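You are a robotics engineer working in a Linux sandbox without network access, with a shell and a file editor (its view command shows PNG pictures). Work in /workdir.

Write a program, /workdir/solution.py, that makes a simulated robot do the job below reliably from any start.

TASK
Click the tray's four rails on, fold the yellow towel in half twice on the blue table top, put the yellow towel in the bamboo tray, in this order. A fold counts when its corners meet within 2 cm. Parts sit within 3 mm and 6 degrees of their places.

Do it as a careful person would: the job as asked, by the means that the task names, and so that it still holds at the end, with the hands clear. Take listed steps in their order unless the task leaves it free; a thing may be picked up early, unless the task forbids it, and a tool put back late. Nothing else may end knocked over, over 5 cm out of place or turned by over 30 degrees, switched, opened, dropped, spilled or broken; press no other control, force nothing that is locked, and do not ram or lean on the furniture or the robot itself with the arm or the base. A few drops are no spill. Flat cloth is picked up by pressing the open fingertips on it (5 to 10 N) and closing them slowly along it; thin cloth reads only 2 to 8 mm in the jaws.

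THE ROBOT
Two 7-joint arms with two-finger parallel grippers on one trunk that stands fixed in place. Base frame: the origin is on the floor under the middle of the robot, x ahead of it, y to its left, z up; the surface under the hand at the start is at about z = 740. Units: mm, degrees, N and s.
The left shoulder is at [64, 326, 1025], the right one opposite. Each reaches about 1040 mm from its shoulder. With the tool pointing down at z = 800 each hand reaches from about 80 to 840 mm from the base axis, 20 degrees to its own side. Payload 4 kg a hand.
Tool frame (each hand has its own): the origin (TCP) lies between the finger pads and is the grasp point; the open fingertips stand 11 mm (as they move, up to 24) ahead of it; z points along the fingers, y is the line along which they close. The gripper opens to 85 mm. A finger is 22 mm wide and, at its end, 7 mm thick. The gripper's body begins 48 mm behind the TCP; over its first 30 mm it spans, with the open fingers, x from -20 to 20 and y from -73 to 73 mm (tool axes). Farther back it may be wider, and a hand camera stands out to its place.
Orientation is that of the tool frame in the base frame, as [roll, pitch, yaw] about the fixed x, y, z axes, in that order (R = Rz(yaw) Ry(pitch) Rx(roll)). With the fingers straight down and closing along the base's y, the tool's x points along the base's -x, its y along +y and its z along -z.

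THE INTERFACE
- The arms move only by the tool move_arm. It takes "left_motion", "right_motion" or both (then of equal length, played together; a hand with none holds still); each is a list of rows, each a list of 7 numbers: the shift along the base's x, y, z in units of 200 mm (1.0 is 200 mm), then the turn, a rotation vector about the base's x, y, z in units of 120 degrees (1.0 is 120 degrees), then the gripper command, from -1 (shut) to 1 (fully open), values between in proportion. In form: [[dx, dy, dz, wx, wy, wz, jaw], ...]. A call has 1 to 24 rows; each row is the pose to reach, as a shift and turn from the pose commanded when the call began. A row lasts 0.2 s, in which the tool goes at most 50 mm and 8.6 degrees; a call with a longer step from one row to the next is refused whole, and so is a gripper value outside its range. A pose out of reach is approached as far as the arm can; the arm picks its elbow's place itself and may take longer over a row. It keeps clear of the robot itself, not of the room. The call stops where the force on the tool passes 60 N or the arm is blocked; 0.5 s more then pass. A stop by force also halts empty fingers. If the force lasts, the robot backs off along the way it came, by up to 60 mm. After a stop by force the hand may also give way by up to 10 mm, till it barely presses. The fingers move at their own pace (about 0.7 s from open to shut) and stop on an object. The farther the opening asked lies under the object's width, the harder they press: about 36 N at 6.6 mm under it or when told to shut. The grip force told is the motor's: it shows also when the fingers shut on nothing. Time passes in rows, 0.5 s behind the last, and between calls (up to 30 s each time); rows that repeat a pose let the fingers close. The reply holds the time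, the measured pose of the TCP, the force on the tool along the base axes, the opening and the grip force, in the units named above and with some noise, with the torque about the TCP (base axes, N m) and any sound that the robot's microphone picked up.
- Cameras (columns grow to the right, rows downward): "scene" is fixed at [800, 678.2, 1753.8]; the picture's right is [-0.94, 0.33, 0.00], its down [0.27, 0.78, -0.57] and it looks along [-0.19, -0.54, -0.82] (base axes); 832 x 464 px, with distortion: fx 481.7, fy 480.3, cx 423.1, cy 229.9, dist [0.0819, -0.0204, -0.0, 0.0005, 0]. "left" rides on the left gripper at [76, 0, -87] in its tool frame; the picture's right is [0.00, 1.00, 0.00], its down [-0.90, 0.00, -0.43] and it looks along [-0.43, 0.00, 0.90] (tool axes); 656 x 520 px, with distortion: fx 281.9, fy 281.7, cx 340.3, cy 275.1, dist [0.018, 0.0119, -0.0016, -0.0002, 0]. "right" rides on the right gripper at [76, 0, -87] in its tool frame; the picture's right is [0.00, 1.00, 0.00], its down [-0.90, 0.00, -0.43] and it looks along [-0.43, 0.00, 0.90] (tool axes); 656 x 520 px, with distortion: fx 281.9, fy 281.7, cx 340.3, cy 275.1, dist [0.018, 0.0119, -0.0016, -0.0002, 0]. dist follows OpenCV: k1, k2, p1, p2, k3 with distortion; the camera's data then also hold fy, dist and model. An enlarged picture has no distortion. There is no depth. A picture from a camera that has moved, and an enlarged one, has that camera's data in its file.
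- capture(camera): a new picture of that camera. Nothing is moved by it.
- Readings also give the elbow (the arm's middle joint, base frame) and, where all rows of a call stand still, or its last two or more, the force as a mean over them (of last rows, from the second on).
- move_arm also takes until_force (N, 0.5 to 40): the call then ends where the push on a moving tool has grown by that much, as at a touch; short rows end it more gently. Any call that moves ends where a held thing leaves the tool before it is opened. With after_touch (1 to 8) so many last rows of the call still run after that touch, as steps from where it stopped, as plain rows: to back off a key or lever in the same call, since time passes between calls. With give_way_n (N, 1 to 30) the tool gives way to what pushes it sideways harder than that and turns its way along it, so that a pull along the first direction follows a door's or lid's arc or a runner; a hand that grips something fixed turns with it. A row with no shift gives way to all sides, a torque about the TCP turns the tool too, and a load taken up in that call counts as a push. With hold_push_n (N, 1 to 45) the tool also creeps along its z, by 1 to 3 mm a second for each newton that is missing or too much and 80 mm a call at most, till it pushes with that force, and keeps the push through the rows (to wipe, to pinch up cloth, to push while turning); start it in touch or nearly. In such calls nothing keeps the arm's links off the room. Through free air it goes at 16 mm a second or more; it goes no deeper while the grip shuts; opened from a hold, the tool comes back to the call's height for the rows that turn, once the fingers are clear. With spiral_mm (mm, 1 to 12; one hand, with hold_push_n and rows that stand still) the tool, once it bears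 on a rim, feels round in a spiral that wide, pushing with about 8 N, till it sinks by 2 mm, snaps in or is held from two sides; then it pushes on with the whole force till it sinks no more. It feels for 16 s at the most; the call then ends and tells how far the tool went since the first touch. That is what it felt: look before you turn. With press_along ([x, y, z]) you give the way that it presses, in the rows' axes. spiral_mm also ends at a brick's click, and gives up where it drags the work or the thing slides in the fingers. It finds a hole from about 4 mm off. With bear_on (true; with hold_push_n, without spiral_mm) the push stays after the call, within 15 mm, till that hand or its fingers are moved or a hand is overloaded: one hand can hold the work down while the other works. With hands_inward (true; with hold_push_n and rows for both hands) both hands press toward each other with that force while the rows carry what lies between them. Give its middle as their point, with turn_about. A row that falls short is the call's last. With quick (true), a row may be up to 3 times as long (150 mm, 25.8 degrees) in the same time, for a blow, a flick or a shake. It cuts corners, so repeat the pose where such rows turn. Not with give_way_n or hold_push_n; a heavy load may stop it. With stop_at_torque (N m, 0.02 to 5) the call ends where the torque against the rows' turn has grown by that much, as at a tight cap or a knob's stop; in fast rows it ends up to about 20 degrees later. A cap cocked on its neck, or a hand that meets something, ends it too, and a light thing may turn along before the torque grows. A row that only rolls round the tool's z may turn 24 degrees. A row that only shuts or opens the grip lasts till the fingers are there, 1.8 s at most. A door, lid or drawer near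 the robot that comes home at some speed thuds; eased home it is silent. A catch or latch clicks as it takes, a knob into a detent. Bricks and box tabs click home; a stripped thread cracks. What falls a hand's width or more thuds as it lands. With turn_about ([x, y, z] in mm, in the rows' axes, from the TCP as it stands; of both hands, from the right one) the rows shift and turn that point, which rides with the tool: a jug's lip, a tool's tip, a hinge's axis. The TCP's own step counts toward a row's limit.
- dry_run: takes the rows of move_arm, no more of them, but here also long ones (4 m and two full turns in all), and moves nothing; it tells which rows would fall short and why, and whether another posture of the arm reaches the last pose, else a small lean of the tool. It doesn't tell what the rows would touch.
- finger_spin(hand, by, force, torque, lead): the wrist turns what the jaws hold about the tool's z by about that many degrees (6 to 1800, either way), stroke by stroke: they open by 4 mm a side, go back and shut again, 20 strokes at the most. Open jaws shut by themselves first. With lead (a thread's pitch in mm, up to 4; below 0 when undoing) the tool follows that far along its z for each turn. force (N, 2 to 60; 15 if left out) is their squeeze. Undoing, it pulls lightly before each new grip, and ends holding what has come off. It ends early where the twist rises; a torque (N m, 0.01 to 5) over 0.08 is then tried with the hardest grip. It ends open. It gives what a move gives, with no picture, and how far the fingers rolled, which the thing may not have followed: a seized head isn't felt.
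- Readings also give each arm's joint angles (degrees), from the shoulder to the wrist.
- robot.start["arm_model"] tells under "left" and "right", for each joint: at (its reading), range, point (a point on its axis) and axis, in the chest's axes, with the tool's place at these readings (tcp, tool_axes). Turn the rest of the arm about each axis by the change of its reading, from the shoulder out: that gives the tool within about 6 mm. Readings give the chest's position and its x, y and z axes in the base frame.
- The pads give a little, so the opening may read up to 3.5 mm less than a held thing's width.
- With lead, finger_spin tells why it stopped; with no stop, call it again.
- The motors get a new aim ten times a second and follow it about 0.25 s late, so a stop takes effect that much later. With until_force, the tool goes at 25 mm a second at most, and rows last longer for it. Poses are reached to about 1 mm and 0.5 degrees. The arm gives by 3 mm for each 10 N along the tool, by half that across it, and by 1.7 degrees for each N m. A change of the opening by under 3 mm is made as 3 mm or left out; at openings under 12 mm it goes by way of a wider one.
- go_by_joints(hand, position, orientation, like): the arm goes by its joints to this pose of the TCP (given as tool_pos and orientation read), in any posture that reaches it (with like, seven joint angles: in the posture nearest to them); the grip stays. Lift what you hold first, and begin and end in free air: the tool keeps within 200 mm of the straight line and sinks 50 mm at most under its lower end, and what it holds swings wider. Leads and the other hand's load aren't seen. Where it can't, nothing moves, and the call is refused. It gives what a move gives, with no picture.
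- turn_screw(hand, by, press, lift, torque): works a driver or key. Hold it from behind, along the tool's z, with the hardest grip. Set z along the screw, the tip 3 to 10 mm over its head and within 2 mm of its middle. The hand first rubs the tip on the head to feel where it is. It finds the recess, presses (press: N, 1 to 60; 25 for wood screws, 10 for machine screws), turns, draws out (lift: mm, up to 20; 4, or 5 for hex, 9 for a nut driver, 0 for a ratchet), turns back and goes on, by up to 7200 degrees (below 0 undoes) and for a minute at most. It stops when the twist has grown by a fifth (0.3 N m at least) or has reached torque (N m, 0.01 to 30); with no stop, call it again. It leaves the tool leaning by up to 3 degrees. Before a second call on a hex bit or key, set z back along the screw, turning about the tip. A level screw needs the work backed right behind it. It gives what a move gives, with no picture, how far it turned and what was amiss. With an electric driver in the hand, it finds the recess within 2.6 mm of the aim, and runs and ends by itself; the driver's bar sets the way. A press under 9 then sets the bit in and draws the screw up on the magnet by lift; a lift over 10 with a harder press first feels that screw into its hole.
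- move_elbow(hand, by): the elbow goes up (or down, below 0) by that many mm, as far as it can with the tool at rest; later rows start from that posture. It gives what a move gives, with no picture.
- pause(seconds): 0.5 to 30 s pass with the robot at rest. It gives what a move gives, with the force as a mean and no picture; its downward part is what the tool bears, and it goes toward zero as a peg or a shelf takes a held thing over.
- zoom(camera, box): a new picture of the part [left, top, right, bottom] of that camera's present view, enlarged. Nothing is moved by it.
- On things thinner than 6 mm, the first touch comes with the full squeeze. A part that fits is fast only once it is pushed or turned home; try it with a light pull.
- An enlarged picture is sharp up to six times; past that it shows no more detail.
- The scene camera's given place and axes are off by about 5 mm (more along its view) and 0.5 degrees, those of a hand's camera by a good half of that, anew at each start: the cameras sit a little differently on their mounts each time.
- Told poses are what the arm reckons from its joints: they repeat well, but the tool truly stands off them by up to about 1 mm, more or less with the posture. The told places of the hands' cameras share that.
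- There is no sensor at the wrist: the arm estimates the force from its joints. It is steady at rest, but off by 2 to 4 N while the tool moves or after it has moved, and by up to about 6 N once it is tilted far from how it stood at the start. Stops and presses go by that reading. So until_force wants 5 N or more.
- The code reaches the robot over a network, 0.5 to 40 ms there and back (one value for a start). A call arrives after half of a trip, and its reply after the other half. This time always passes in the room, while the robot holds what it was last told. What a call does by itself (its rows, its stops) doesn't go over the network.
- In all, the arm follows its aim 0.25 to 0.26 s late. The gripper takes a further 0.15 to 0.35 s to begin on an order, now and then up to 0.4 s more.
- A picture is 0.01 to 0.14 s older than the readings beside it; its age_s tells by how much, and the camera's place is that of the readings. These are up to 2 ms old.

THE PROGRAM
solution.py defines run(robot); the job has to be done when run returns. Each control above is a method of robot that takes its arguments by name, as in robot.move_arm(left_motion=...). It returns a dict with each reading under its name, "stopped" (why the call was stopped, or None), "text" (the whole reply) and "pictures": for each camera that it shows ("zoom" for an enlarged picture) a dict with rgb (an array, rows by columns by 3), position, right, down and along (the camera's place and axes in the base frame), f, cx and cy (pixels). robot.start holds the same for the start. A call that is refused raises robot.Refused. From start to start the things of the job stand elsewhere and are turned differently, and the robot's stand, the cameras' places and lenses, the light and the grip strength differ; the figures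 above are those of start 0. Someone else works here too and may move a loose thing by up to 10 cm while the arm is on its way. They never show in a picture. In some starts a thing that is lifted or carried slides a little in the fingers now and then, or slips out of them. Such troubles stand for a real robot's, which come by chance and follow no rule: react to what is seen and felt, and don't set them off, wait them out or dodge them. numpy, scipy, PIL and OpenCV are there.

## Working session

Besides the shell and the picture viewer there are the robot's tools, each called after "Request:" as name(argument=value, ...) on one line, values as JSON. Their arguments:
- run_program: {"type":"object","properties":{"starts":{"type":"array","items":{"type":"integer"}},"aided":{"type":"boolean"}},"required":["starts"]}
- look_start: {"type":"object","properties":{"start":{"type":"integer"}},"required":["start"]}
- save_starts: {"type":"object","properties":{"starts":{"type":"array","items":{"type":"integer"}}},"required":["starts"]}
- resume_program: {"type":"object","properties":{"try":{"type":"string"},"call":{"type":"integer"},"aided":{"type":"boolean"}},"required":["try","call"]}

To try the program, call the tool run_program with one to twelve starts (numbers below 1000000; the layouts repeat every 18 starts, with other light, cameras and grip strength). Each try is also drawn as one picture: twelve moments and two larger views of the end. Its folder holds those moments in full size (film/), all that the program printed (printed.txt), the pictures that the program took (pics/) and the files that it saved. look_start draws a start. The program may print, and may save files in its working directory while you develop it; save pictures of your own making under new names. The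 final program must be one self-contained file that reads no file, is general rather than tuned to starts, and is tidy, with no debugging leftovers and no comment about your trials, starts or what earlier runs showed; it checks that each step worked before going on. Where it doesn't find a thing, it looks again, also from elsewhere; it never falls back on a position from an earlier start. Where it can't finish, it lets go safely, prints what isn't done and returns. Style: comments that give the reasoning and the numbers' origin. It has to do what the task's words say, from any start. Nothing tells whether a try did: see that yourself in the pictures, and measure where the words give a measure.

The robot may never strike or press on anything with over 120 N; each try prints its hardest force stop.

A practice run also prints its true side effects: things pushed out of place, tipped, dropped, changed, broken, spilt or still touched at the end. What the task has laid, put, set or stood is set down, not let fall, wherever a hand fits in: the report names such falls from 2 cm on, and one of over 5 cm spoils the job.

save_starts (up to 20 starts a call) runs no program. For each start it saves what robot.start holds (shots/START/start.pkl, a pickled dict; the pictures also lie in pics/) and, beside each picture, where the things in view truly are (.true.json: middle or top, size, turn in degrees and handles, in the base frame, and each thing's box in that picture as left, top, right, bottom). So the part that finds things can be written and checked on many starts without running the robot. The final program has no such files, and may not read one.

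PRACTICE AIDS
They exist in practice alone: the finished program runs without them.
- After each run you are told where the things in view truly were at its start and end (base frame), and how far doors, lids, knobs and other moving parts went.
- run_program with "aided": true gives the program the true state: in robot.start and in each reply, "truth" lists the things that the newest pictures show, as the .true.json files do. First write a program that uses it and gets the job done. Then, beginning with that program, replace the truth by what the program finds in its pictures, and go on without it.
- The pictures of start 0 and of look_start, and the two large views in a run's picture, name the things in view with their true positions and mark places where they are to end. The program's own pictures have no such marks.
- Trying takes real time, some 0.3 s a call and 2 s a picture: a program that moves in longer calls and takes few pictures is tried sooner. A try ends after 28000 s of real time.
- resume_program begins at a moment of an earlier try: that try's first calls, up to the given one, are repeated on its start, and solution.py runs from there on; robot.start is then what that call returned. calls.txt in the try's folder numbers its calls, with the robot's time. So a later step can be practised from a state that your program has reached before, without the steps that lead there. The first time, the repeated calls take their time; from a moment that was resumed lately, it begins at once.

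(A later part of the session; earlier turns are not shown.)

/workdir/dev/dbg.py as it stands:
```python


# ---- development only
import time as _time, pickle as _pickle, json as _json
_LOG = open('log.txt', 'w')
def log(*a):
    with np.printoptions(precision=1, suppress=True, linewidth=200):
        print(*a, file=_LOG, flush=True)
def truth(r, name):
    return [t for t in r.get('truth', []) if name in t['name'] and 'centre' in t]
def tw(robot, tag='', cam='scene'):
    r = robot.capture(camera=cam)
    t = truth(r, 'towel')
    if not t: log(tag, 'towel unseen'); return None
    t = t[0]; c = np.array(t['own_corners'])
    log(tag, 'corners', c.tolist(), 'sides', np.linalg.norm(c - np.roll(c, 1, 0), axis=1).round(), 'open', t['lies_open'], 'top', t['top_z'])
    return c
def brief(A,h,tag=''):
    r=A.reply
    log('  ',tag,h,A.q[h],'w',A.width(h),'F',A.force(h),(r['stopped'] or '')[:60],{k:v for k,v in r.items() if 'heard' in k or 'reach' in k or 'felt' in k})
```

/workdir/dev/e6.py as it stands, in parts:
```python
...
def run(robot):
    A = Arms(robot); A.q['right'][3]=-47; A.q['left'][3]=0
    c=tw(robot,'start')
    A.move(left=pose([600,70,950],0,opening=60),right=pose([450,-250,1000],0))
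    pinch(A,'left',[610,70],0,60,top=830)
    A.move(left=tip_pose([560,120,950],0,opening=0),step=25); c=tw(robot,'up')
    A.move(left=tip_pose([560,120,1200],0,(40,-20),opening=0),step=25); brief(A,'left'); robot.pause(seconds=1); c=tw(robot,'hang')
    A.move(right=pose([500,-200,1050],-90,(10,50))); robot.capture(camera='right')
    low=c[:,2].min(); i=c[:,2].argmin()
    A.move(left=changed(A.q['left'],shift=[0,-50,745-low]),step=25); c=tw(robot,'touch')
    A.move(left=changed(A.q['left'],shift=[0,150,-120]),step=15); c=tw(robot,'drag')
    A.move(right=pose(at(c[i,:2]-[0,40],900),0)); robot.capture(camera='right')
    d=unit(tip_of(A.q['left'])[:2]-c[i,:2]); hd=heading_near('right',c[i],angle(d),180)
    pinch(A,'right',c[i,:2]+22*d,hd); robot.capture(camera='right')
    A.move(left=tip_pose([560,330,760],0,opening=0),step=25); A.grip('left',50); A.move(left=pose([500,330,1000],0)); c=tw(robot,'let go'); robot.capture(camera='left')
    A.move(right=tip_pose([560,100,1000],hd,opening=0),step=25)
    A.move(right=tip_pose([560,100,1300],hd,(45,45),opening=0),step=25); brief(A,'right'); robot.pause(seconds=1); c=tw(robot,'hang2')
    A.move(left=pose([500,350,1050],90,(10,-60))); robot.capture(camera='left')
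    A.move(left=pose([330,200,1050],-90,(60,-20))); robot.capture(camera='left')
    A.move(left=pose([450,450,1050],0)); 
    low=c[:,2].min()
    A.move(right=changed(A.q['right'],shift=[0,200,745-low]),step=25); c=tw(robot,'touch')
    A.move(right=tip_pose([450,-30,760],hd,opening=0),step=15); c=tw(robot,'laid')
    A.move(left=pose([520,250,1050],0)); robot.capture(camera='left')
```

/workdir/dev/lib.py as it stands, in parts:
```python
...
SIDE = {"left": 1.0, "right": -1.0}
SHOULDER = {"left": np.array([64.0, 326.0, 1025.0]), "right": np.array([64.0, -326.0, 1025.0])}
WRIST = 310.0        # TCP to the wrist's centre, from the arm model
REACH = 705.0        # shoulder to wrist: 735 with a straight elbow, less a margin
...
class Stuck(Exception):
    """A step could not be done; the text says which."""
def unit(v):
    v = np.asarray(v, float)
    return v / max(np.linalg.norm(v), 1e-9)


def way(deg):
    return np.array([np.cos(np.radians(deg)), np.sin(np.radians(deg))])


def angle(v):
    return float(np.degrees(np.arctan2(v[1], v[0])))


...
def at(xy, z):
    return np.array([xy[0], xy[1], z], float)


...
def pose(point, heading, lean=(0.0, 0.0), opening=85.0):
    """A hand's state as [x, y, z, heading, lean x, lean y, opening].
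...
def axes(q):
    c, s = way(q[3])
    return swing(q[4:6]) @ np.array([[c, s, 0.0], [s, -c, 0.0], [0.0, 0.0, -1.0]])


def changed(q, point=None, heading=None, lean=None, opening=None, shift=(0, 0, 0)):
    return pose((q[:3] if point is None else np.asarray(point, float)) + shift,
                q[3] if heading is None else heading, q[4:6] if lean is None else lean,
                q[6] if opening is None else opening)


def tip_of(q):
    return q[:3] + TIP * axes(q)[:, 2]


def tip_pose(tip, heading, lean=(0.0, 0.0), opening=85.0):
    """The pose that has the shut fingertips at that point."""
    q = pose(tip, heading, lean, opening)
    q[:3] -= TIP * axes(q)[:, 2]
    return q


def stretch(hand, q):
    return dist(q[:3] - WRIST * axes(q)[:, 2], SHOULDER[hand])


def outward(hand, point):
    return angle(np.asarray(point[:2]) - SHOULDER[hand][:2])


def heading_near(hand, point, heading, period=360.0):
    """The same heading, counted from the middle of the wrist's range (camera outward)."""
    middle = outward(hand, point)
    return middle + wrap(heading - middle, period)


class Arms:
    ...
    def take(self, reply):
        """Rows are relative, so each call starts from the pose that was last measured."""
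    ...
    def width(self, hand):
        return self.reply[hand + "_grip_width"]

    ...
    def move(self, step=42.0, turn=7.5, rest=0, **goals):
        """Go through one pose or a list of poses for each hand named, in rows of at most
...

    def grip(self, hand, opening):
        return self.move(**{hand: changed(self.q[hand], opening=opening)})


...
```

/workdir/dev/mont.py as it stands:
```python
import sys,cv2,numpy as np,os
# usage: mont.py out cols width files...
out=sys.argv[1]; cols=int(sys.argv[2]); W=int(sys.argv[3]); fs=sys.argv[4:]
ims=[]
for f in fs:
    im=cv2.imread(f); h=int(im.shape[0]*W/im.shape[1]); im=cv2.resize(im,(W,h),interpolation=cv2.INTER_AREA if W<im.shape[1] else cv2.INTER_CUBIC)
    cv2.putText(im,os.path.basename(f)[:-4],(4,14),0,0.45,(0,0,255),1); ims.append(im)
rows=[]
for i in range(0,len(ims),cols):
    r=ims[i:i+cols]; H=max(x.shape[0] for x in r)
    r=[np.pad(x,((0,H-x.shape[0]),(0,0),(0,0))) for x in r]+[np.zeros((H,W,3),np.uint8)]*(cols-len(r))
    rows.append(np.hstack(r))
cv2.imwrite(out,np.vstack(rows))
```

Request:
resume_program(try="007_start0", call=98, aided=true)

```text
start 0: the program ran to its end; ended at 217 s after 45 calls; force stops 0; side effects: none; picture: runs/008_start0/film.png
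truly, at the start (base frame, mm): bamboo tray middle [610.0, -247.0, 758.0], turned 133.0 degrees; long tray rail middle [459.0, 405.0, 747.0], turned 127.0 degrees; long tray rail middle [460.0, 184.0, 747.0], turned -9.0 degrees; short tray rail middle [704.0, 421.0, 747.0], turned 152.0 degrees; short tray rail middle [584.0, 247.0, 747.0], turned -49.0 degrees; yellow towel middle [619.0, 59.0, 760.0], its own corners [[558.0, 159.0, 741.0], [555.0, 16.0, 741.0], [733.0, -3.0, 741.0], [679.0, 187.0, 741.0]], 22% lying open; blue table top top [670.0, 35.0, 740.0], turned 90.0 degrees; bamboo tray top [610.0, -247.0, 748.0], turned -47.0 degrees; cutlery divider middle [475.0, 610.0, 795.0], turned -90.0 degrees; cutlery divider middle [511.0, 610.0, 795.0], turned -90.0 degrees; divider packing middle [493.0, 610.0, 752.0], turned -90.0 degrees; drain bung middle [413.0, 610.0, 751.0], turned -90.0 degrees
truly, at the end (base frame, mm): bamboo tray middle [611.0, -247.0, 758.0], turned 133.0 degrees; long tray rail middle [684.0, -324.0, 789.0], turned 133.0 degrees; long tray rail middle [539.0, -169.0, 779.0], turned 133.0 degrees; short tray rail middle [506.0, -344.0, 780.0], turned -47.0 degrees; short tray rail middle [716.0, -149.0, 779.0], turned -47.0 degrees; yellow towel middle [619.0, 59.0, 760.0], its own corners [[558.0, 159.0, 741.0], [555.0, 16.0, 741.0], [733.0, -3.0, 741.0], [679.0, 187.0, 741.0]], 22% lying open; blue table top top [670.0, 35.0, 740.0], turned 90.0 degrees; bamboo tray top [611.0, -247.0, 748.0], turned -47.0 degrees; cutlery divider middle [511.0, 610.0, 795.0], turned -90.0 degrees; cutlery divider middle [475.0, 610.0, 795.0], turned -90.0 degrees
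```

```bash
cd /workdir; d=$(ls -d runs/* | tail -1); cat $d/log.txt | cut -c1-330 ; python3 dev/mont.py pics/a.png 4 450 $(ls $d/pics/*.png | grep -v /000_ | tail -16 )
```

```text
start corners [[558.0, 159.0, 741.0], [555.0, 16.0, 741.0], [733.0, -3.0, 741.0], [679.0, 187.0, 741.0]] sides [124. 143. 179. 198.] open 0.22 top 809.0
   touch left [609.8  71.9 854.1  -0.    0.1  -0.2  60. ] w 59.8 F [-2.5 -1.  -0.5]  {'left hand out of reach, approached as far as the arm can': 'row 1 (row 1: joint 1 at its end (1 is at the shoulder); short by 5.0 mm and 0.0 degrees)'}
   shut left [609.4  71.7 831.3   0.    0.   -0.2   0. ] w 0.0 F [-1.5  0.9  1.1]  {}
up corners [[558.0, 159.0, 741.0], [555.0, 16.0, 741.0], [733.0, -3.0, 741.0], [679.0, 187.0, 741.0]] sides [124. 143. 179. 198.] open 0.22 top 809.0
    left [ 545.4  127.2 1216.9    0.2   40.3  -19.7    0. ] w 0.0 F [ 1.1  0.1 -1.2]  {}
hang corners [[558.0, 159.0, 741.0], [555.0, 16.0, 741.0], [733.0, -3.0, 741.0], [679.0, 187.0, 741.0]] sides [124. 143. 179. 198.] open 0.22 top 809.0
touch corners [[558.0, 159.0, 741.0], [555.0, 16.0, 741.0], [733.0, -3.0, 741.0], [679.0, 187.0, 741.0]] sides [124. 143. 179. 198.] open 0.22 top 809.0
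drag corners [[558.0, 159.0, 741.0], [555.0, 16.0, 741.0], [733.0, -3.0, 741.0], [679.0, 187.0, 741.0]] sides [124. 143. 179. 198.] open 0.22 top 809.0
   touch right [558.3 156.3 846.4  53.4  -0.4  -0.2  30. ] w 30.2 F [-0.6 -1.3 -1. ]  {'right hand out of reach, approached as far as the arm can': 'row 1 (row 1: the arm would meet the other arm; short by 5.0 mm and 2.0 degrees)'}
   shut right [558.2 156.4 808.5  53.5  -0.4  -0.2   0. ] w 0.0 F [-2.3 -0.8 -0.8]  {}
let go corners [[558.0, 159.0, 741.0], [555.0, 16.0, 741.0], [733.0, -3.0, 741.0], [679.0, 187.0, 741.0]] sides [124. 143. 179. 198.] open 0.22 top 809.0
    right [ 544.3   86.2 1309.3   87.7   44.9   44.7    0. ] w 0.0 F [-1.2 -0.3  1.8]  {}
hang2 corners [[558.0, 159.0, 741.0], [555.0, 16.0, 741.0], [733.0, -3.0, 741.0], [679.0, 187.0, 741.0]] sides [124. 143. 179. 198.] open 0.22 top 809.0
touch corners [[558.0, 159.0, 741.0], [555.0, 16.0, 741.0], [733.0, -3.0, 741.0], [679.0, 187.0, 741.0]] sides [124. 143. 179. 198.] open 0.22 top 809.0
laid corners [[558.0, 159.0, 741.0], [555.0, 16.0, 741.0], [733.0, -3.0, 741.0], [679.0, 187.0, 741.0]] sides [124. 143. 179. 198.] open 0.22 top 809.0
```

View /workdir/pics/a.png

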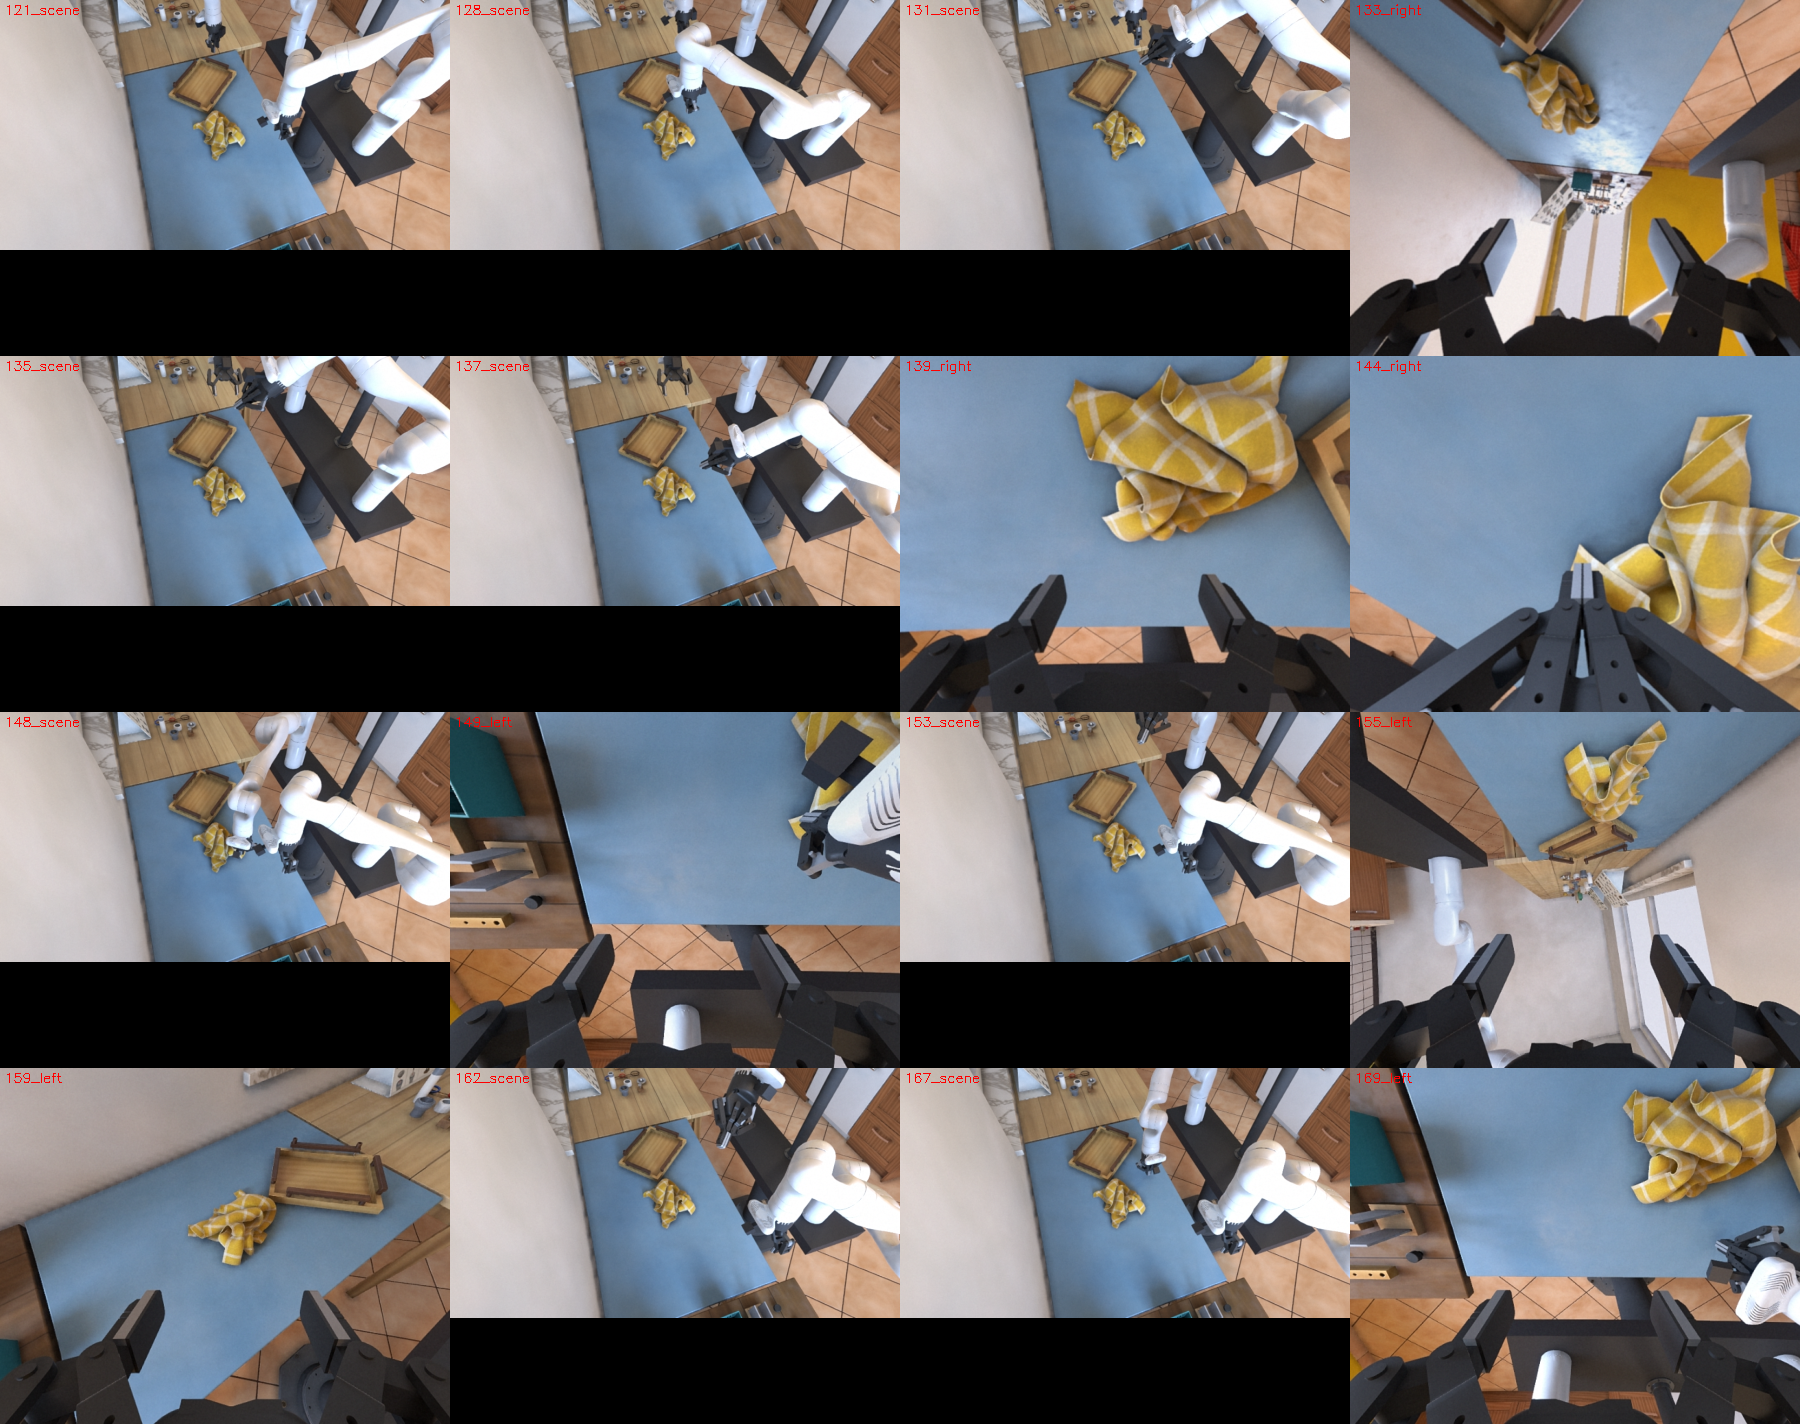

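```bash
cd /workdir && python3 - <<'EOF'
s=open('dev/lib.py').read()
s=s.replace('''    def grip(self, hand, opening):''','''    def reset_posture(self, hand, q):
        """Go to q with the shoulder bent forward and the elbow up: all joints are mid-range there."""
        side, bearing = SIDE[hand], outward(hand, q)
        like = [-side * bearing, 25, 0, 85, 0, 70, -side * (q[3] - bearing)]
        self.q[hand] = changed(q, opening=self.q[hand][6])
        self.take(self.robot.go_by_joints(
            hand=hand, position=q[:3].tolist(), like=[float(a) for a in like],
            orientation=Rotation.from_matrix(axes(q)).as_euler("xyz", degrees=True).tolist()))

    def grip(self, hand, opening):''')
open('dev/lib.py','w').write(s)
s=open('dev/dbg.py').read()
s+='''
_move=Arms.move
def _m(self,*a,**k):
    ok=_move(self,*a,**k)
    if 'out of reach' in self.reply['text']:
        log('REACH',[l for l in self.reply['text'].split('\\n') if 'out of reach' in l or 'joint angles' in l])
        if STRICT: raise Stuck('reach')
    return ok
STRICT=True
Arms.move=_m
def joints(A): log('    joints',np.round(A.reply['left_joint angles']),np.round(A.reply['right_joint angles']))
'''
open('dev/dbg.py','w').write(s)
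s=open('dev/e6.py').read()
s=s.replace("    c=tw(robot,'start')","    joints(A); A.reset_posture('left',pose([450,280,1020],0)); A.reset_posture('right',pose([450,-280,1020],0)); joints(A)\n    c=tw(robot,'start')")
s=s.replace("    A.move(left=changed(A.q['left'],shift=[0,150,-120]),step=15)","    A.move(left=changed(A.q['left'],shift=[0,200,-120],lean=(0,-30)),step=15)")
open('dev/e6.py','w').write(s)
EOF
cat dev/lib.py dev/tray.py dev/dbg.py dev/e6.py > solution.py
```

```text
(no output)
```

Request:
resume_program(try="007_start0", call=98, aided=true)

```text
start 0: the program crashed; ended at 183 s after 20 calls; force stops 0; side effects: glass towel is still touched; picture: runs/009_start0/film.png
truly, at the start (base frame, mm): bamboo tray middle [610.0, -247.0, 758.0], turned 133.0 degrees; long tray rail middle [459.0, 405.0, 747.0], turned 127.0 degrees; long tray rail middle [460.0, 184.0, 747.0], turned -9.0 degrees; short tray rail middle [704.0, 421.0, 747.0], turned 152.0 degrees; short tray rail middle [584.0, 247.0, 747.0], turned -49.0 degrees; yellow towel middle [619.0, 59.0, 760.0], its own corners [[558.0, 159.0, 741.0], [555.0, 16.0, 741.0], [733.0, -3.0, 741.0], [679.0, 187.0, 741.0]], 22% lying open; blue table top top [670.0, 35.0, 740.0], turned 90.0 degrees; bamboo tray top [610.0, -247.0, 748.0], turned -47.0 degrees; cutlery divider middle [475.0, 610.0, 795.0], turned -90.0 degrees; cutlery divider middle [511.0, 610.0, 795.0], turned -90.0 degrees; divider packing middle [493.0, 610.0, 752.0], turned -90.0 degrees; drain bung middle [413.0, 610.0, 751.0], turned -90.0 degrees
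truly, at the end (base frame, mm): bamboo tray middle [611.0, -247.0, 758.0], turned 133.0 degrees; long tray rail middle [684.0, -324.0, 789.0], turned 133.0 degrees; long tray rail middle [539.0, -169.0, 779.0], turned 133.0 degrees; short tray rail middle [506.0, -344.0, 780.0], turned -47.0 degrees; short tray rail middle [716.0, -149.0, 779.0], turned -47.0 degrees; yellow towel middle [558.0, 238.0, 782.0], its own corners [[482.0, 301.0, 743.0], [535.0, 142.0, 741.0], [662.0, 120.0, 741.0], [597.0, 345.0, 741.0]], 18% lying open; blue table top top [670.0, 35.0, 740.0], turned 90.0 degrees; cutlery divider middle [511.0, 610.0, 795.0], turned -90.0 degrees; cutlery divider middle [475.0, 610.0, 795.0], turned -90.0 degrees; cutlery holder middle [608.0, 610.0, 784.0], turned -90.0 degrees; divider packing middle [493.0, 610.0, 752.0], turned -90.0 degrees; drain bung middle [413.0, 610.0, 751.0], turned -90.0 degrees
Traceback (most recent call last):
  File "solution.py", line 395, in run
    A.move(right=pose(at(c[i,:2]-[0,40],900),0)); robot.capture(camera='right')
    ~~~~~~^^^^^^^^^^^^^^^^^^^^^^^^^^^^^^^^^^^^^^
  File "solution.py", line 374, in _m
    if STRICT: raise Stuck('reach')
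               ^^^^^^^^^^^^^^^^^^^^
<run_path>.Stuck: reach
```

```bash
cd /workdir; d=$(ls -d runs/* | tail -1); cat $d/log.txt | cut -c1-330 ; python3 dev/mont.py pics/a.png 4 450 $(ls $d/pics/*.png | grep -v /000_ | tail -16 )
```

```text
    joints [150. -25. 127. 105.  22.  61. -31.] [ 22.  32.  38. 101. -23.  55. -23.]
    joints [ 1. 14. -8. 96.  2. 70. -9.] [ 1. 14. -8. 96.  2. 70. -9.]
start corners [[558.0, 159.0, 741.0], [555.0, 16.0, 741.0], [733.0, -3.0, 741.0], [679.0, 187.0, 741.0]] sides [124. 143. 179. 198.] open 0.22 top 809.0
   touch left [610.6  69.8 764.9   0.   -0.2  -0.5  60. ] w 60.8 F [-2.5 -0.4  1. ] stopped in row 10 (left hand): the force on the tool changed {}
   shut left [611.9  69.  770.4   0.5   0.2  -0.5   0. ] w 6.1 F [-0.4  2.7  7. ]  {}
up corners [[499.0, 172.0, 894.0], [544.0, 109.0, 794.0], [671.0, 109.0, 741.0], [629.0, 189.0, 851.0]] sides [138. 126. 138. 142.] open 0.12 top 975.0
    left [ 545.2  127.1 1216.2    0.3   40.1  -19.7    0. ] w 5.0 F [-0.5  3.6 -2.9]  {}
hang corners [[529.0, 156.0, 1103.0], [568.0, 94.0, 1055.0], [637.0, 150.0, 1009.0], [601.0, 210.0, 1133.0]] sides [ 95.  88. 100. 142.] open 0.1 top 1242.0
touch corners [[527.0, 107.0, 840.0], [567.0, 43.0, 791.0], [634.0, 103.0, 745.0], [598.0, 160.0, 869.0]] sides [ 93.  90. 101. 141.] open 0.11 top 978.0
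drag corners [[481.0, 300.0, 742.0], [535.0, 142.0, 741.0], [662.0, 120.0, 741.0], [597.0, 345.0, 741.0]] sides [124. 167. 129. 234.] open 0.18 top 837.0
REACH ['left_joint angles: [-43.9, 58.8, -58.6, 94.0, 22.6, 49.4, -12.6]', 'right_joint angles: [33.2, 74.1, 3.3, 2.1, -4.6, 102.5, -36.9]', 'right hand out of reach, approached as far as the arm can: row 14 (row 14: joint 4 at its end (1 is at the shoulder); short by 13.0 mm and 4.0 degrees)']
```

View /workdir/pics/a.png

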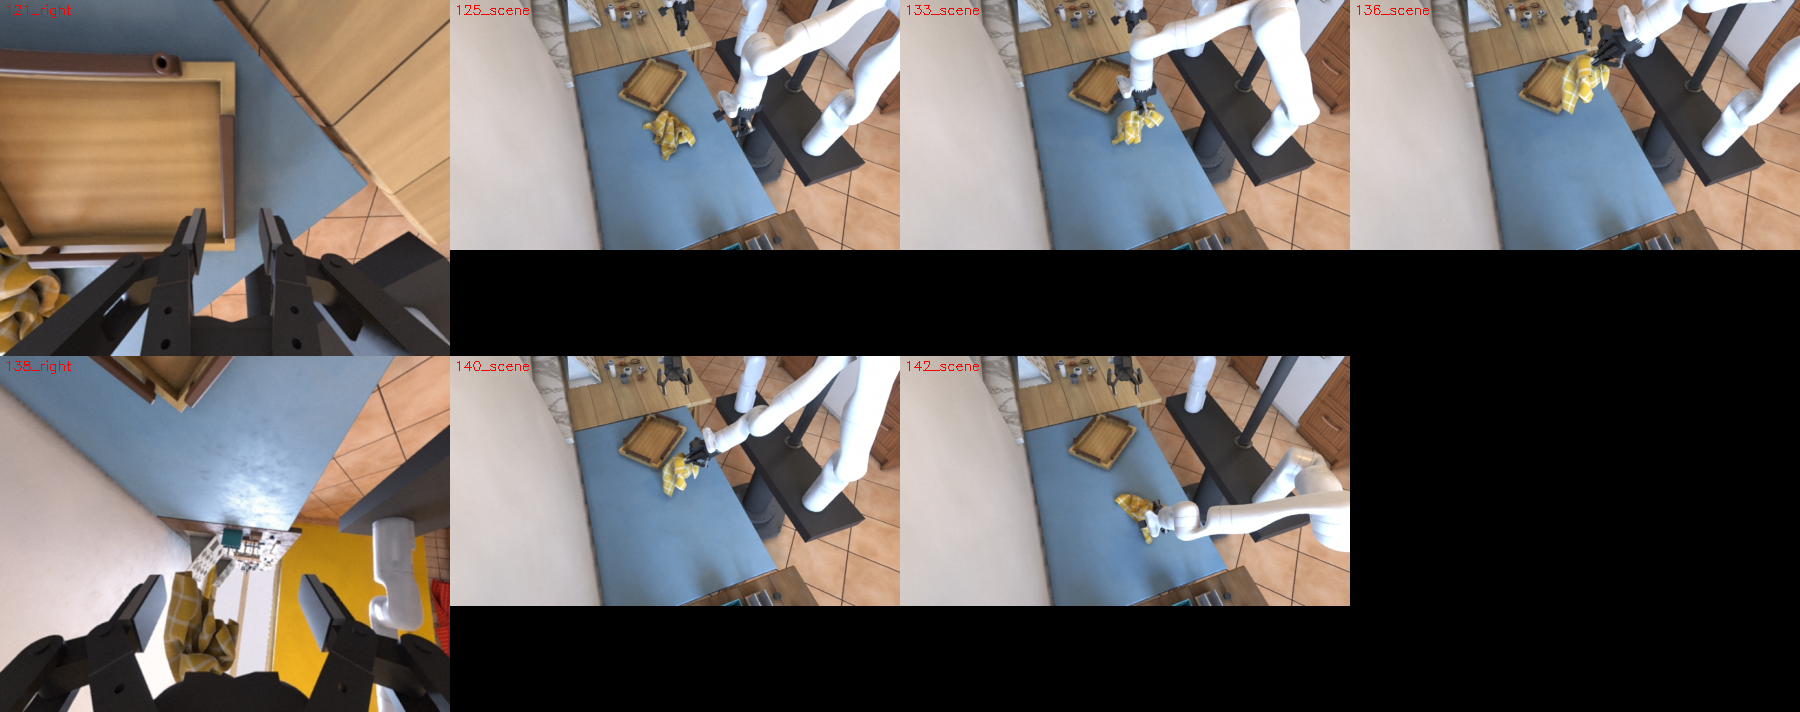

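```bash
cd /workdir && python3 - <<'EOF'
s=open('dev/lib.py').read()
s=s.replace('''def outward(hand, point):''','''def in_reach(hand, q):
    """Whether the arm, elbow up, gets there without straightening or bending the wrist to its stop (117)."""
    span = stretch(hand, q)
    if not 300 < span <= REACH:
        return False
    z = axes(q)[:, 2]
    line = (q[:3] - WRIST * z - SHOULDER[hand]) / span
    at_wrist = np.arccos((span ** 2 + FOREARM ** 2 - UPPER_ARM ** 2) / (2 * span * FOREARM))
    forearm = line * np.cos(at_wrist) - unit(np.array([0, 0, 1.0]) - line[2] * line) * np.sin(at_wrist)
    return forearm @ z > np.cos(np.radians(107))


def reaching(hand, tip, heading, lean=(0.0, 0.0), opening=85.0):
    """Fingertips at tip, leaning away from the shoulder by as little as the reach demands."""
    for extra in range(0, 90, 2):
        q = tip_pose(tip, heading, lean + extra * way(outward(hand, tip)), opening)
        if in_reach(hand, q):
            return q
    return tip_pose(tip, heading, lean, opening)


def outward(hand, point):''')
s=s.replace('''WRIST = 310.0        # TCP to the wrist's centre, from the arm model''','''UPPER_ARM, FOREARM, WRIST = 421.0, 314.0, 310.0     # from the arm model; WRIST ends at the TCP''')
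open('dev/lib.py','w').write(s)
EOF
cat > dev/e6.py <<'EOF'
def pinch(A,h,xy,hd,span=30,top=790):
    A.move(**{h:reaching(h,at(xy,top+60),hd,opening=span)})
    q=reaching(h,at(xy,top),hd,opening=span); log('lean',q[4:6])
    A.move(**{h:q})
    A.move(**{h:changed(q,shift=(0,0,730-top))},step=5,until_force=6); brief(A,h,'touch')
    A.move(**{h:[changed(A.q[h],opening=w) for w in np.linspace(span-3,0,8)]},rest=2,hold_push_n=7); brief(A,h,'shut')
def top(A,robot,h,xy,z=1050):
    A.move(**{h:reaching(h,at(xy,z),0)}); return tw(robot,'top',h)
def run(robot):
    A = Arms(robot); A.q['right'][3]=-47; A.q['left'][3]=0
    A.reset_posture('left',pose([450,280,1020],0)); A.reset_posture('right',pose([450,-280,1020],0))
    c=np.array([[558.0, 159.0, 741.0], [555.0, 16.0, 741.0], [733.0, -3.0, 741.0], [679.0, 187.0, 741.0]])
    d=unit(np.array([619,59])-c[3,:2]); hd=heading_near('left',c[3],angle(d),180)
    pinch(A,'left',c[3,:2]+14*d,hd,24)
    A.move(left=[reaching('left',[600,130,950],hd,opening=0),reaching('left',[560,80,1230],hd,opening=0)],step=25); brief(A,'left'); c=tw(robot,'hang')
    A.move(right=pose([500,-200,1100],-90,(10,60))); robot.capture(camera='right')
    low=c[:,2].min(); i=c[:,2].argmin()
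    t=tip_of(A.q['left'])+[0,0,745-low]; L=t[2]-740
    A.move(left=reaching('left',t,hd,opening=0),step=25); c=tw(robot,'touch')
    A.move(left=reaching('left',[560,80+L+20,765],hd,opening=0),right=pose([450,-280,1020],0),step=20); A.grip('left',40)
    A.move(left=changed(A.q['left'],shift=(0,0,100)))
    c=top(A,robot,'left',[560,270])
    A.move(left=pose([450,380,1020],0))
    d=unit(c[3,:2]-c[i,:2]); hd=heading_near('right',c[i],angle(d),180)
    pinch(A,'right',c[i,:2]+20*d,hd,24); robot.capture(camera='right')
    A.move(right=[reaching('right',[560,200,950],hd,opening=0),reaching('right',[560,250,1230],hd,opening=0)],step=25,left=[pose([400,450,1020],0)]*2); brief(A,'right'); c=tw(robot,'hang')
    low=c[:,2].min(); i=c[:,2].argmin()
    t=tip_of(A.q['right'])+[0,100,745-low]; L=t[2]-740
    A.move(right=[reaching('right',t,hd,opening=0),reaching('right',[520,350-L-20,765],hd,opening=0)],step=20); A.grip('right',40)
    A.move(right=changed(A.q['right'],shift=(0,0,100))); A.move(right=pose([450,-280,1020],0))
    c=top(A,robot,'left',[560,150])
EOF
cat dev/lib.py dev/tray.py dev/dbg.py dev/e6.py > solution.py
```

```text
(no output)
```

Request:
resume_program(try="007_start0", call=98, aided=true)

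```text
start 0: the program ran to its end; ended at 217 s after 35 calls; force stops 0; side effects: none; picture: runs/010_start0/film.png
truly, at the start (base frame, mm): bamboo tray middle [610.0, -247.0, 758.0], turned 133.0 degrees; long tray rail middle [459.0, 405.0, 747.0], turned 127.0 degrees; long tray rail middle [460.0, 184.0, 747.0], turned -9.0 degrees; short tray rail middle [704.0, 421.0, 747.0], turned 152.0 degrees; short tray rail middle [584.0, 247.0, 747.0], turned -49.0 degrees; yellow towel middle [619.0, 59.0, 760.0], its own corners [[558.0, 159.0, 741.0], [555.0, 16.0, 741.0], [733.0, -3.0, 741.0], [679.0, 187.0, 741.0]], 22% lying open; blue table top top [670.0, 35.0, 740.0], turned 90.0 degrees; bamboo tray top [610.0, -247.0, 748.0], turned -47.0 degrees; cutlery divider middle [475.0, 610.0, 795.0], turned -90.0 degrees; cutlery divider middle [511.0, 610.0, 795.0], turned -90.0 degrees; divider packing middle [493.0, 610.0, 752.0], turned -90.0 degrees; drain bung middle [413.0, 610.0, 751.0], turned -90.0 degrees
truly, at the end (base frame, mm): bamboo tray middle [622.0, -266.0, 758.0], turned 136.0 degrees; long tray rail middle [700.0, -338.0, 789.0], turned 137.0 degrees; long tray rail middle [546.0, -192.0, 779.0], turned 136.0 degrees; short tray rail middle [524.0, -369.0, 780.0], turned -44.0 degrees; short tray rail middle [721.0, -162.0, 779.0], turned -44.0 degrees; yellow towel middle [620.0, 59.0, 759.0], its own corners [[558.0, 159.0, 741.0], [555.0, 16.0, 741.0], [733.0, -3.0, 741.0], [660.0, 189.0, 741.0]], 22% lying open; blue table top top [670.0, 35.0, 740.0], turned 90.0 degrees; bamboo tray top [622.0, -266.0, 748.0], turned -44.0 degrees
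```

```bash
cd /workdir; d=$(ls -d runs/* | tail -1); cat $d/log.txt | cut -c1-330 ; python3 dev/mont.py pics/a.png 3 600 $(ls $d/pics/*.png | grep -v /000_ | tail -7 )
```

```text
lean [0. 0.]
   touch left [673.2 174.3 766.7  64.9   0.3  -0.   24. ] w 24.1 F [0.1 2.  0.2] stopped in row 13 (left hand): the force on the tool changed {}
   shut left [675.  173.7 766.5  65.    0.4   0.    0. ] w 0.0 F [-0.3 -1.1  6.9]  {}
    left [ 554.7   82.6 1251.9   64.7   14.3   -6.8    0. ] w 0.0 F [ 0.9  1.9 -0.9]  {}
hang corners [[558.0, 159.0, 741.0], [555.0, 16.0, 741.0], [733.0, -3.0, 741.0], [660.0, 189.0, 741.0]] sides [106. 143. 179. 205.] open 0.22 top 810.0
touch corners [[558.0, 159.0, 741.0], [555.0, 16.0, 741.0], [733.0, -3.0, 741.0], [660.0, 189.0, 741.0]] sides [106. 143. 179. 205.] open 0.22 top 810.0
top corners [[558.0, 159.0, 741.0], [555.0, 16.0, 741.0], [733.0, -3.0, 741.0], [660.0, 189.0, 741.0]] sides [106. 143. 179. 205.] open 0.22 top 810.0
lean [2.9 2.8]
   touch right [575.5 163.7 764.9  16.6   2.9   3.   24. ] w 24.5 F [-0.2 -2.2  0.3] stopped in row 12 (right hand): the force on the tool change {}
   shut right [578.8 163.1 764.5  16.5   3.1   2.9   0. ] w 0.0 F [-0.2 -2.9  7. ]  {}
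    right [ 549.6  238.9 1247.4   16.3   27.8   31.7    0. ] w 0.0 F [-1.6  0.7 -0.6]  {}
hang corners [[558.0, 159.0, 741.0], [555.0, 16.0, 741.0], [733.0, -3.0, 741.0], [660.0, 189.0, 741.0]] sides [106. 143. 179. 205.] open 0.22 top 810.0
top corners [[558.0, 159.0, 741.0], [555.0, 16.0, 741.0], [733.0, -3.0, 741.0], [660.0, 189.0, 741.0]] sides [106. 143. 179. 205.] open 0.22 top 810.0
```

View /workdir/pics/a.png

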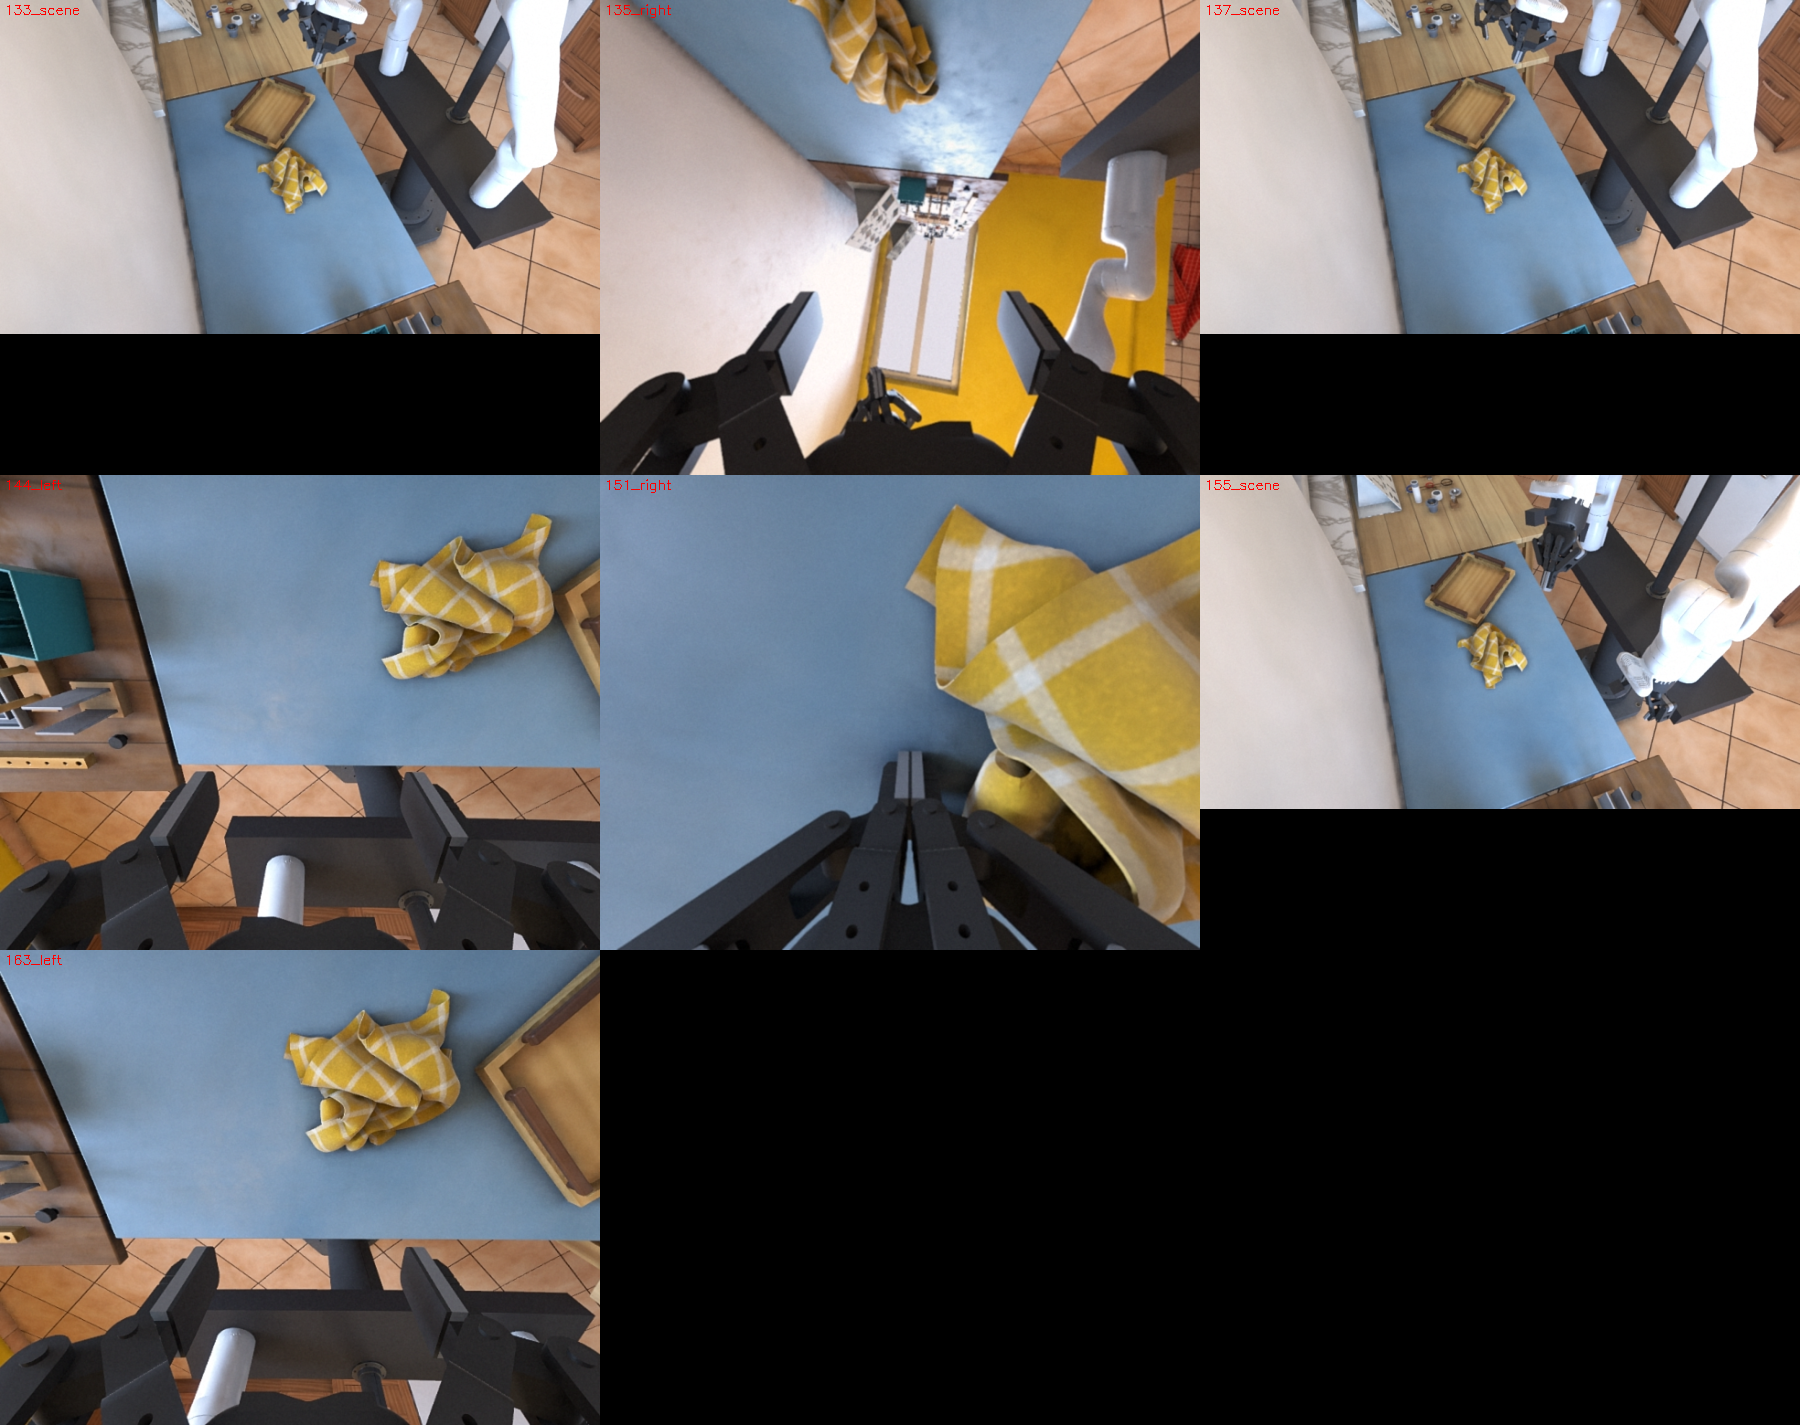

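```bash
cd /workdir && cat > dev/e6.py <<'EOF'
def pinch(A,h,xy,hd,span=30,top=790,push=7,n=10):
    A.move(**{h:reaching(h,at(xy,top+60),hd,opening=span)})
    q=reaching(h,at(xy,top),hd,opening=span)
    A.move(**{h:q})
    A.move(**{h:changed(q,shift=(0,0,730-top))},step=5,until_force=6)
    A.move(**{h:[changed(A.q[h],opening=w) for w in np.linspace(span-3,0,n)]},rest=2,hold_push_n=push); brief(A,h,'shut')
    if A.width(h)<0.8: raise Stuck('pinch')
def top(A,robot,h,xy,z=1050):
    A.move(**{h:reaching(h,at(xy,z),0)}); return tw(robot,'top',h)
def run(robot):
    A = Arms(robot); A.q['right'][3]=-47; A.q['left'][3]=0
    A.reset_posture('left',pose([450,280,1020],0)); A.reset_posture('right',pose([450,-280,1020],0))
    c=np.array([[558.0, 159.0, 741.0], [555.0, 16.0, 741.0], [733.0, -3.0, 741.0], [679.0, 187.0, 741.0]])
    d=unit(np.array([619,59])-c[3,:2]); hd=heading_near('left',c[3],angle(d),180)
    pinch(A,'left',c[3,:2]+22*d,hd,40)
    A.move(left=[reaching('left',[600,130,950],hd,opening=0),reaching('left',[560,80,1230],hd,opening=0)],step=25); brief(A,'left'); c=tw(robot,'hang')
    A.move(right=pose([500,-250,1000],-90,(10,85))); robot.capture(camera='right')
    low=c[:,2].min(); i=c[:,2].argmin()
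    t=tip_of(A.q['left'])+[0,0,745-low]; L=t[2]-740
    A.move(left=reaching('left',t,hd,opening=0),step=25); c=tw(robot,'touch')
    A.move(left=reaching('left',[560,80+L+20,765],hd,opening=0),right=pose([450,-280,1020],0),step=20); A.grip('left',40)
    A.move(left=changed(A.q['left'],shift=(0,0,100)))
    c=top(A,robot,'left',[560,270])
    A.move(left=pose([450,380,1020],0))
    d=unit(c[3,:2]-c[i,:2]); hd=heading_near('right',c[i],angle(d),180)
    pinch(A,'right',c[i,:2]+25*d,hd,40); robot.capture(camera='right')
    A.move(right=[reaching('right',[560,200,950],hd,opening=0),reaching('right',[560,250,1230],hd,opening=0)],step=25,left=[pose([400,450,1020],0)]*2); brief(A,'right'); c=tw(robot,'hang')
    low=c[:,2].min(); i=c[:,2].argmin()
    t=tip_of(A.q['right'])+[0,130,745-low]; L=t[2]-740
    A.move(right=[reaching('right',t,hd,opening=0),reaching('right',[520,380-L-20,765],hd,opening=0)],step=20); A.grip('right',40)
    A.move(right=changed(A.q['right'],shift=(0,0,100))); A.move(right=pose([450,-280,1020],0))
    c=top(A,robot,'left',[560,150])
EOF
cat dev/lib.py dev/tray.py dev/dbg.py dev/e6.py > solution.py
```

```text
(no output)
```

Request:
resume_program(try="007_start0", call=98, aided=true)

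```text
start 0: the program ran to its end; ended at 229 s after 35 calls; force stops 0; side effects: none; picture: runs/011_start0/film.png
truly, at the start (base frame, mm): bamboo tray middle [610.0, -247.0, 758.0], turned 133.0 degrees; long tray rail middle [459.0, 405.0, 747.0], turned 127.0 degrees; long tray rail middle [460.0, 184.0, 747.0], turned -9.0 degrees; short tray rail middle [704.0, 421.0, 747.0], turned 152.0 degrees; short tray rail middle [584.0, 247.0, 747.0], turned -49.0 degrees; yellow towel middle [619.0, 59.0, 760.0], its own corners [[558.0, 159.0, 741.0], [555.0, 16.0, 741.0], [733.0, -3.0, 741.0], [679.0, 187.0, 741.0]], 22% lying open; blue table top top [670.0, 35.0, 740.0], turned 90.0 degrees; bamboo tray top [610.0, -247.0, 748.0], turned -47.0 degrees; cutlery divider middle [475.0, 610.0, 795.0], turned -90.0 degrees; cutlery divider middle [511.0, 610.0, 795.0], turned -90.0 degrees; divider packing middle [493.0, 610.0, 752.0], turned -90.0 degrees; drain bung middle [413.0, 610.0, 751.0], turned -90.0 degrees
truly, at the end (base frame, mm): bamboo tray middle [611.0, -247.0, 758.0], turned 133.0 degrees; long tray rail middle [684.0, -324.0, 789.0], turned 133.0 degrees; long tray rail middle [539.0, -169.0, 779.0], turned 133.0 degrees; short tray rail middle [506.0, -344.0, 780.0], turned -47.0 degrees; short tray rail middle [716.0, -149.0, 779.0], turned -47.0 degrees; yellow towel middle [554.0, 278.0, 755.0], its own corners [[496.0, 239.0, 741.0], [609.0, 114.0, 741.0], [563.0, 167.0, 741.0], [559.0, 470.0, 741.0]], 29% lying open; blue table top top [670.0, 35.0, 740.0], turned 90.0 degrees; bamboo tray top [611.0, -247.0, 748.0], turned -47.0 degrees
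```

```bash
cd /workdir; d=$(ls -d runs/* | tail -1); cat $d/log.txt | cut -c1-330 ; python3 dev/mont.py pics/a.png 3 600 $(ls $d/pics/*.png | grep -v /000_ | tail -6 )
```

```text
   shut left [671.1 165.6 766.5  64.7   0.7  -0.1   0. ] w 2.5 F [-1.4  1.   7.4]  {}
    left [ 554.4   83.1 1252.8   64.9   14.3   -7.5    0. ] w 2.5 F [ 0.7  2.6 -2.9]  {}
hang corners [[507.0, 93.0, 952.0], [544.0, -10.0, 790.0], [566.0, 153.0, 919.0], [580.0, 84.0, 1193.0]] sides [252. 196. 209. 283.] open 0.12 top 1241.0
touch corners [[505.0, 94.0, 906.0], [537.0, -14.0, 744.0], [567.0, 150.0, 871.0], [579.0, 83.0, 1146.0]] sides [251. 197. 210. 283.] open 0.12 top 1195.0
top corners [[516.0, 308.0, 741.0], [511.0, 85.0, 741.0], [587.0, 313.0, 741.0], [549.0, 525.0, 741.0]] sides [219. 223. 240. 215.] open 0.4 top 778.0
   shut right [515.  111.3 765.5  85.4   0.3   0.3   0. ] w 1.1 F [-1.6 -1.2  7.3]  {}
    right [ 552.6  220.4 1137.6   85.    19.8   22.3    0. ] w 0.0 F [ 0.1 -1.4 -0.5] stopped in row 7 (right hand): the held thing left the tool; {}
hang corners [[496.0, 239.0, 741.0], [609.0, 114.0, 741.0], [563.0, 167.0, 741.0], [559.0, 470.0, 741.0]] sides [239. 169.  70. 303.] open 0.29 top 809.0
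top corners [[496.0, 239.0, 741.0], [609.0, 114.0, 741.0], [563.0, 167.0, 741.0], [559.0, 470.0, 741.0]] sides [239. 169.  70. 303.] open 0.29 top 809.0
```

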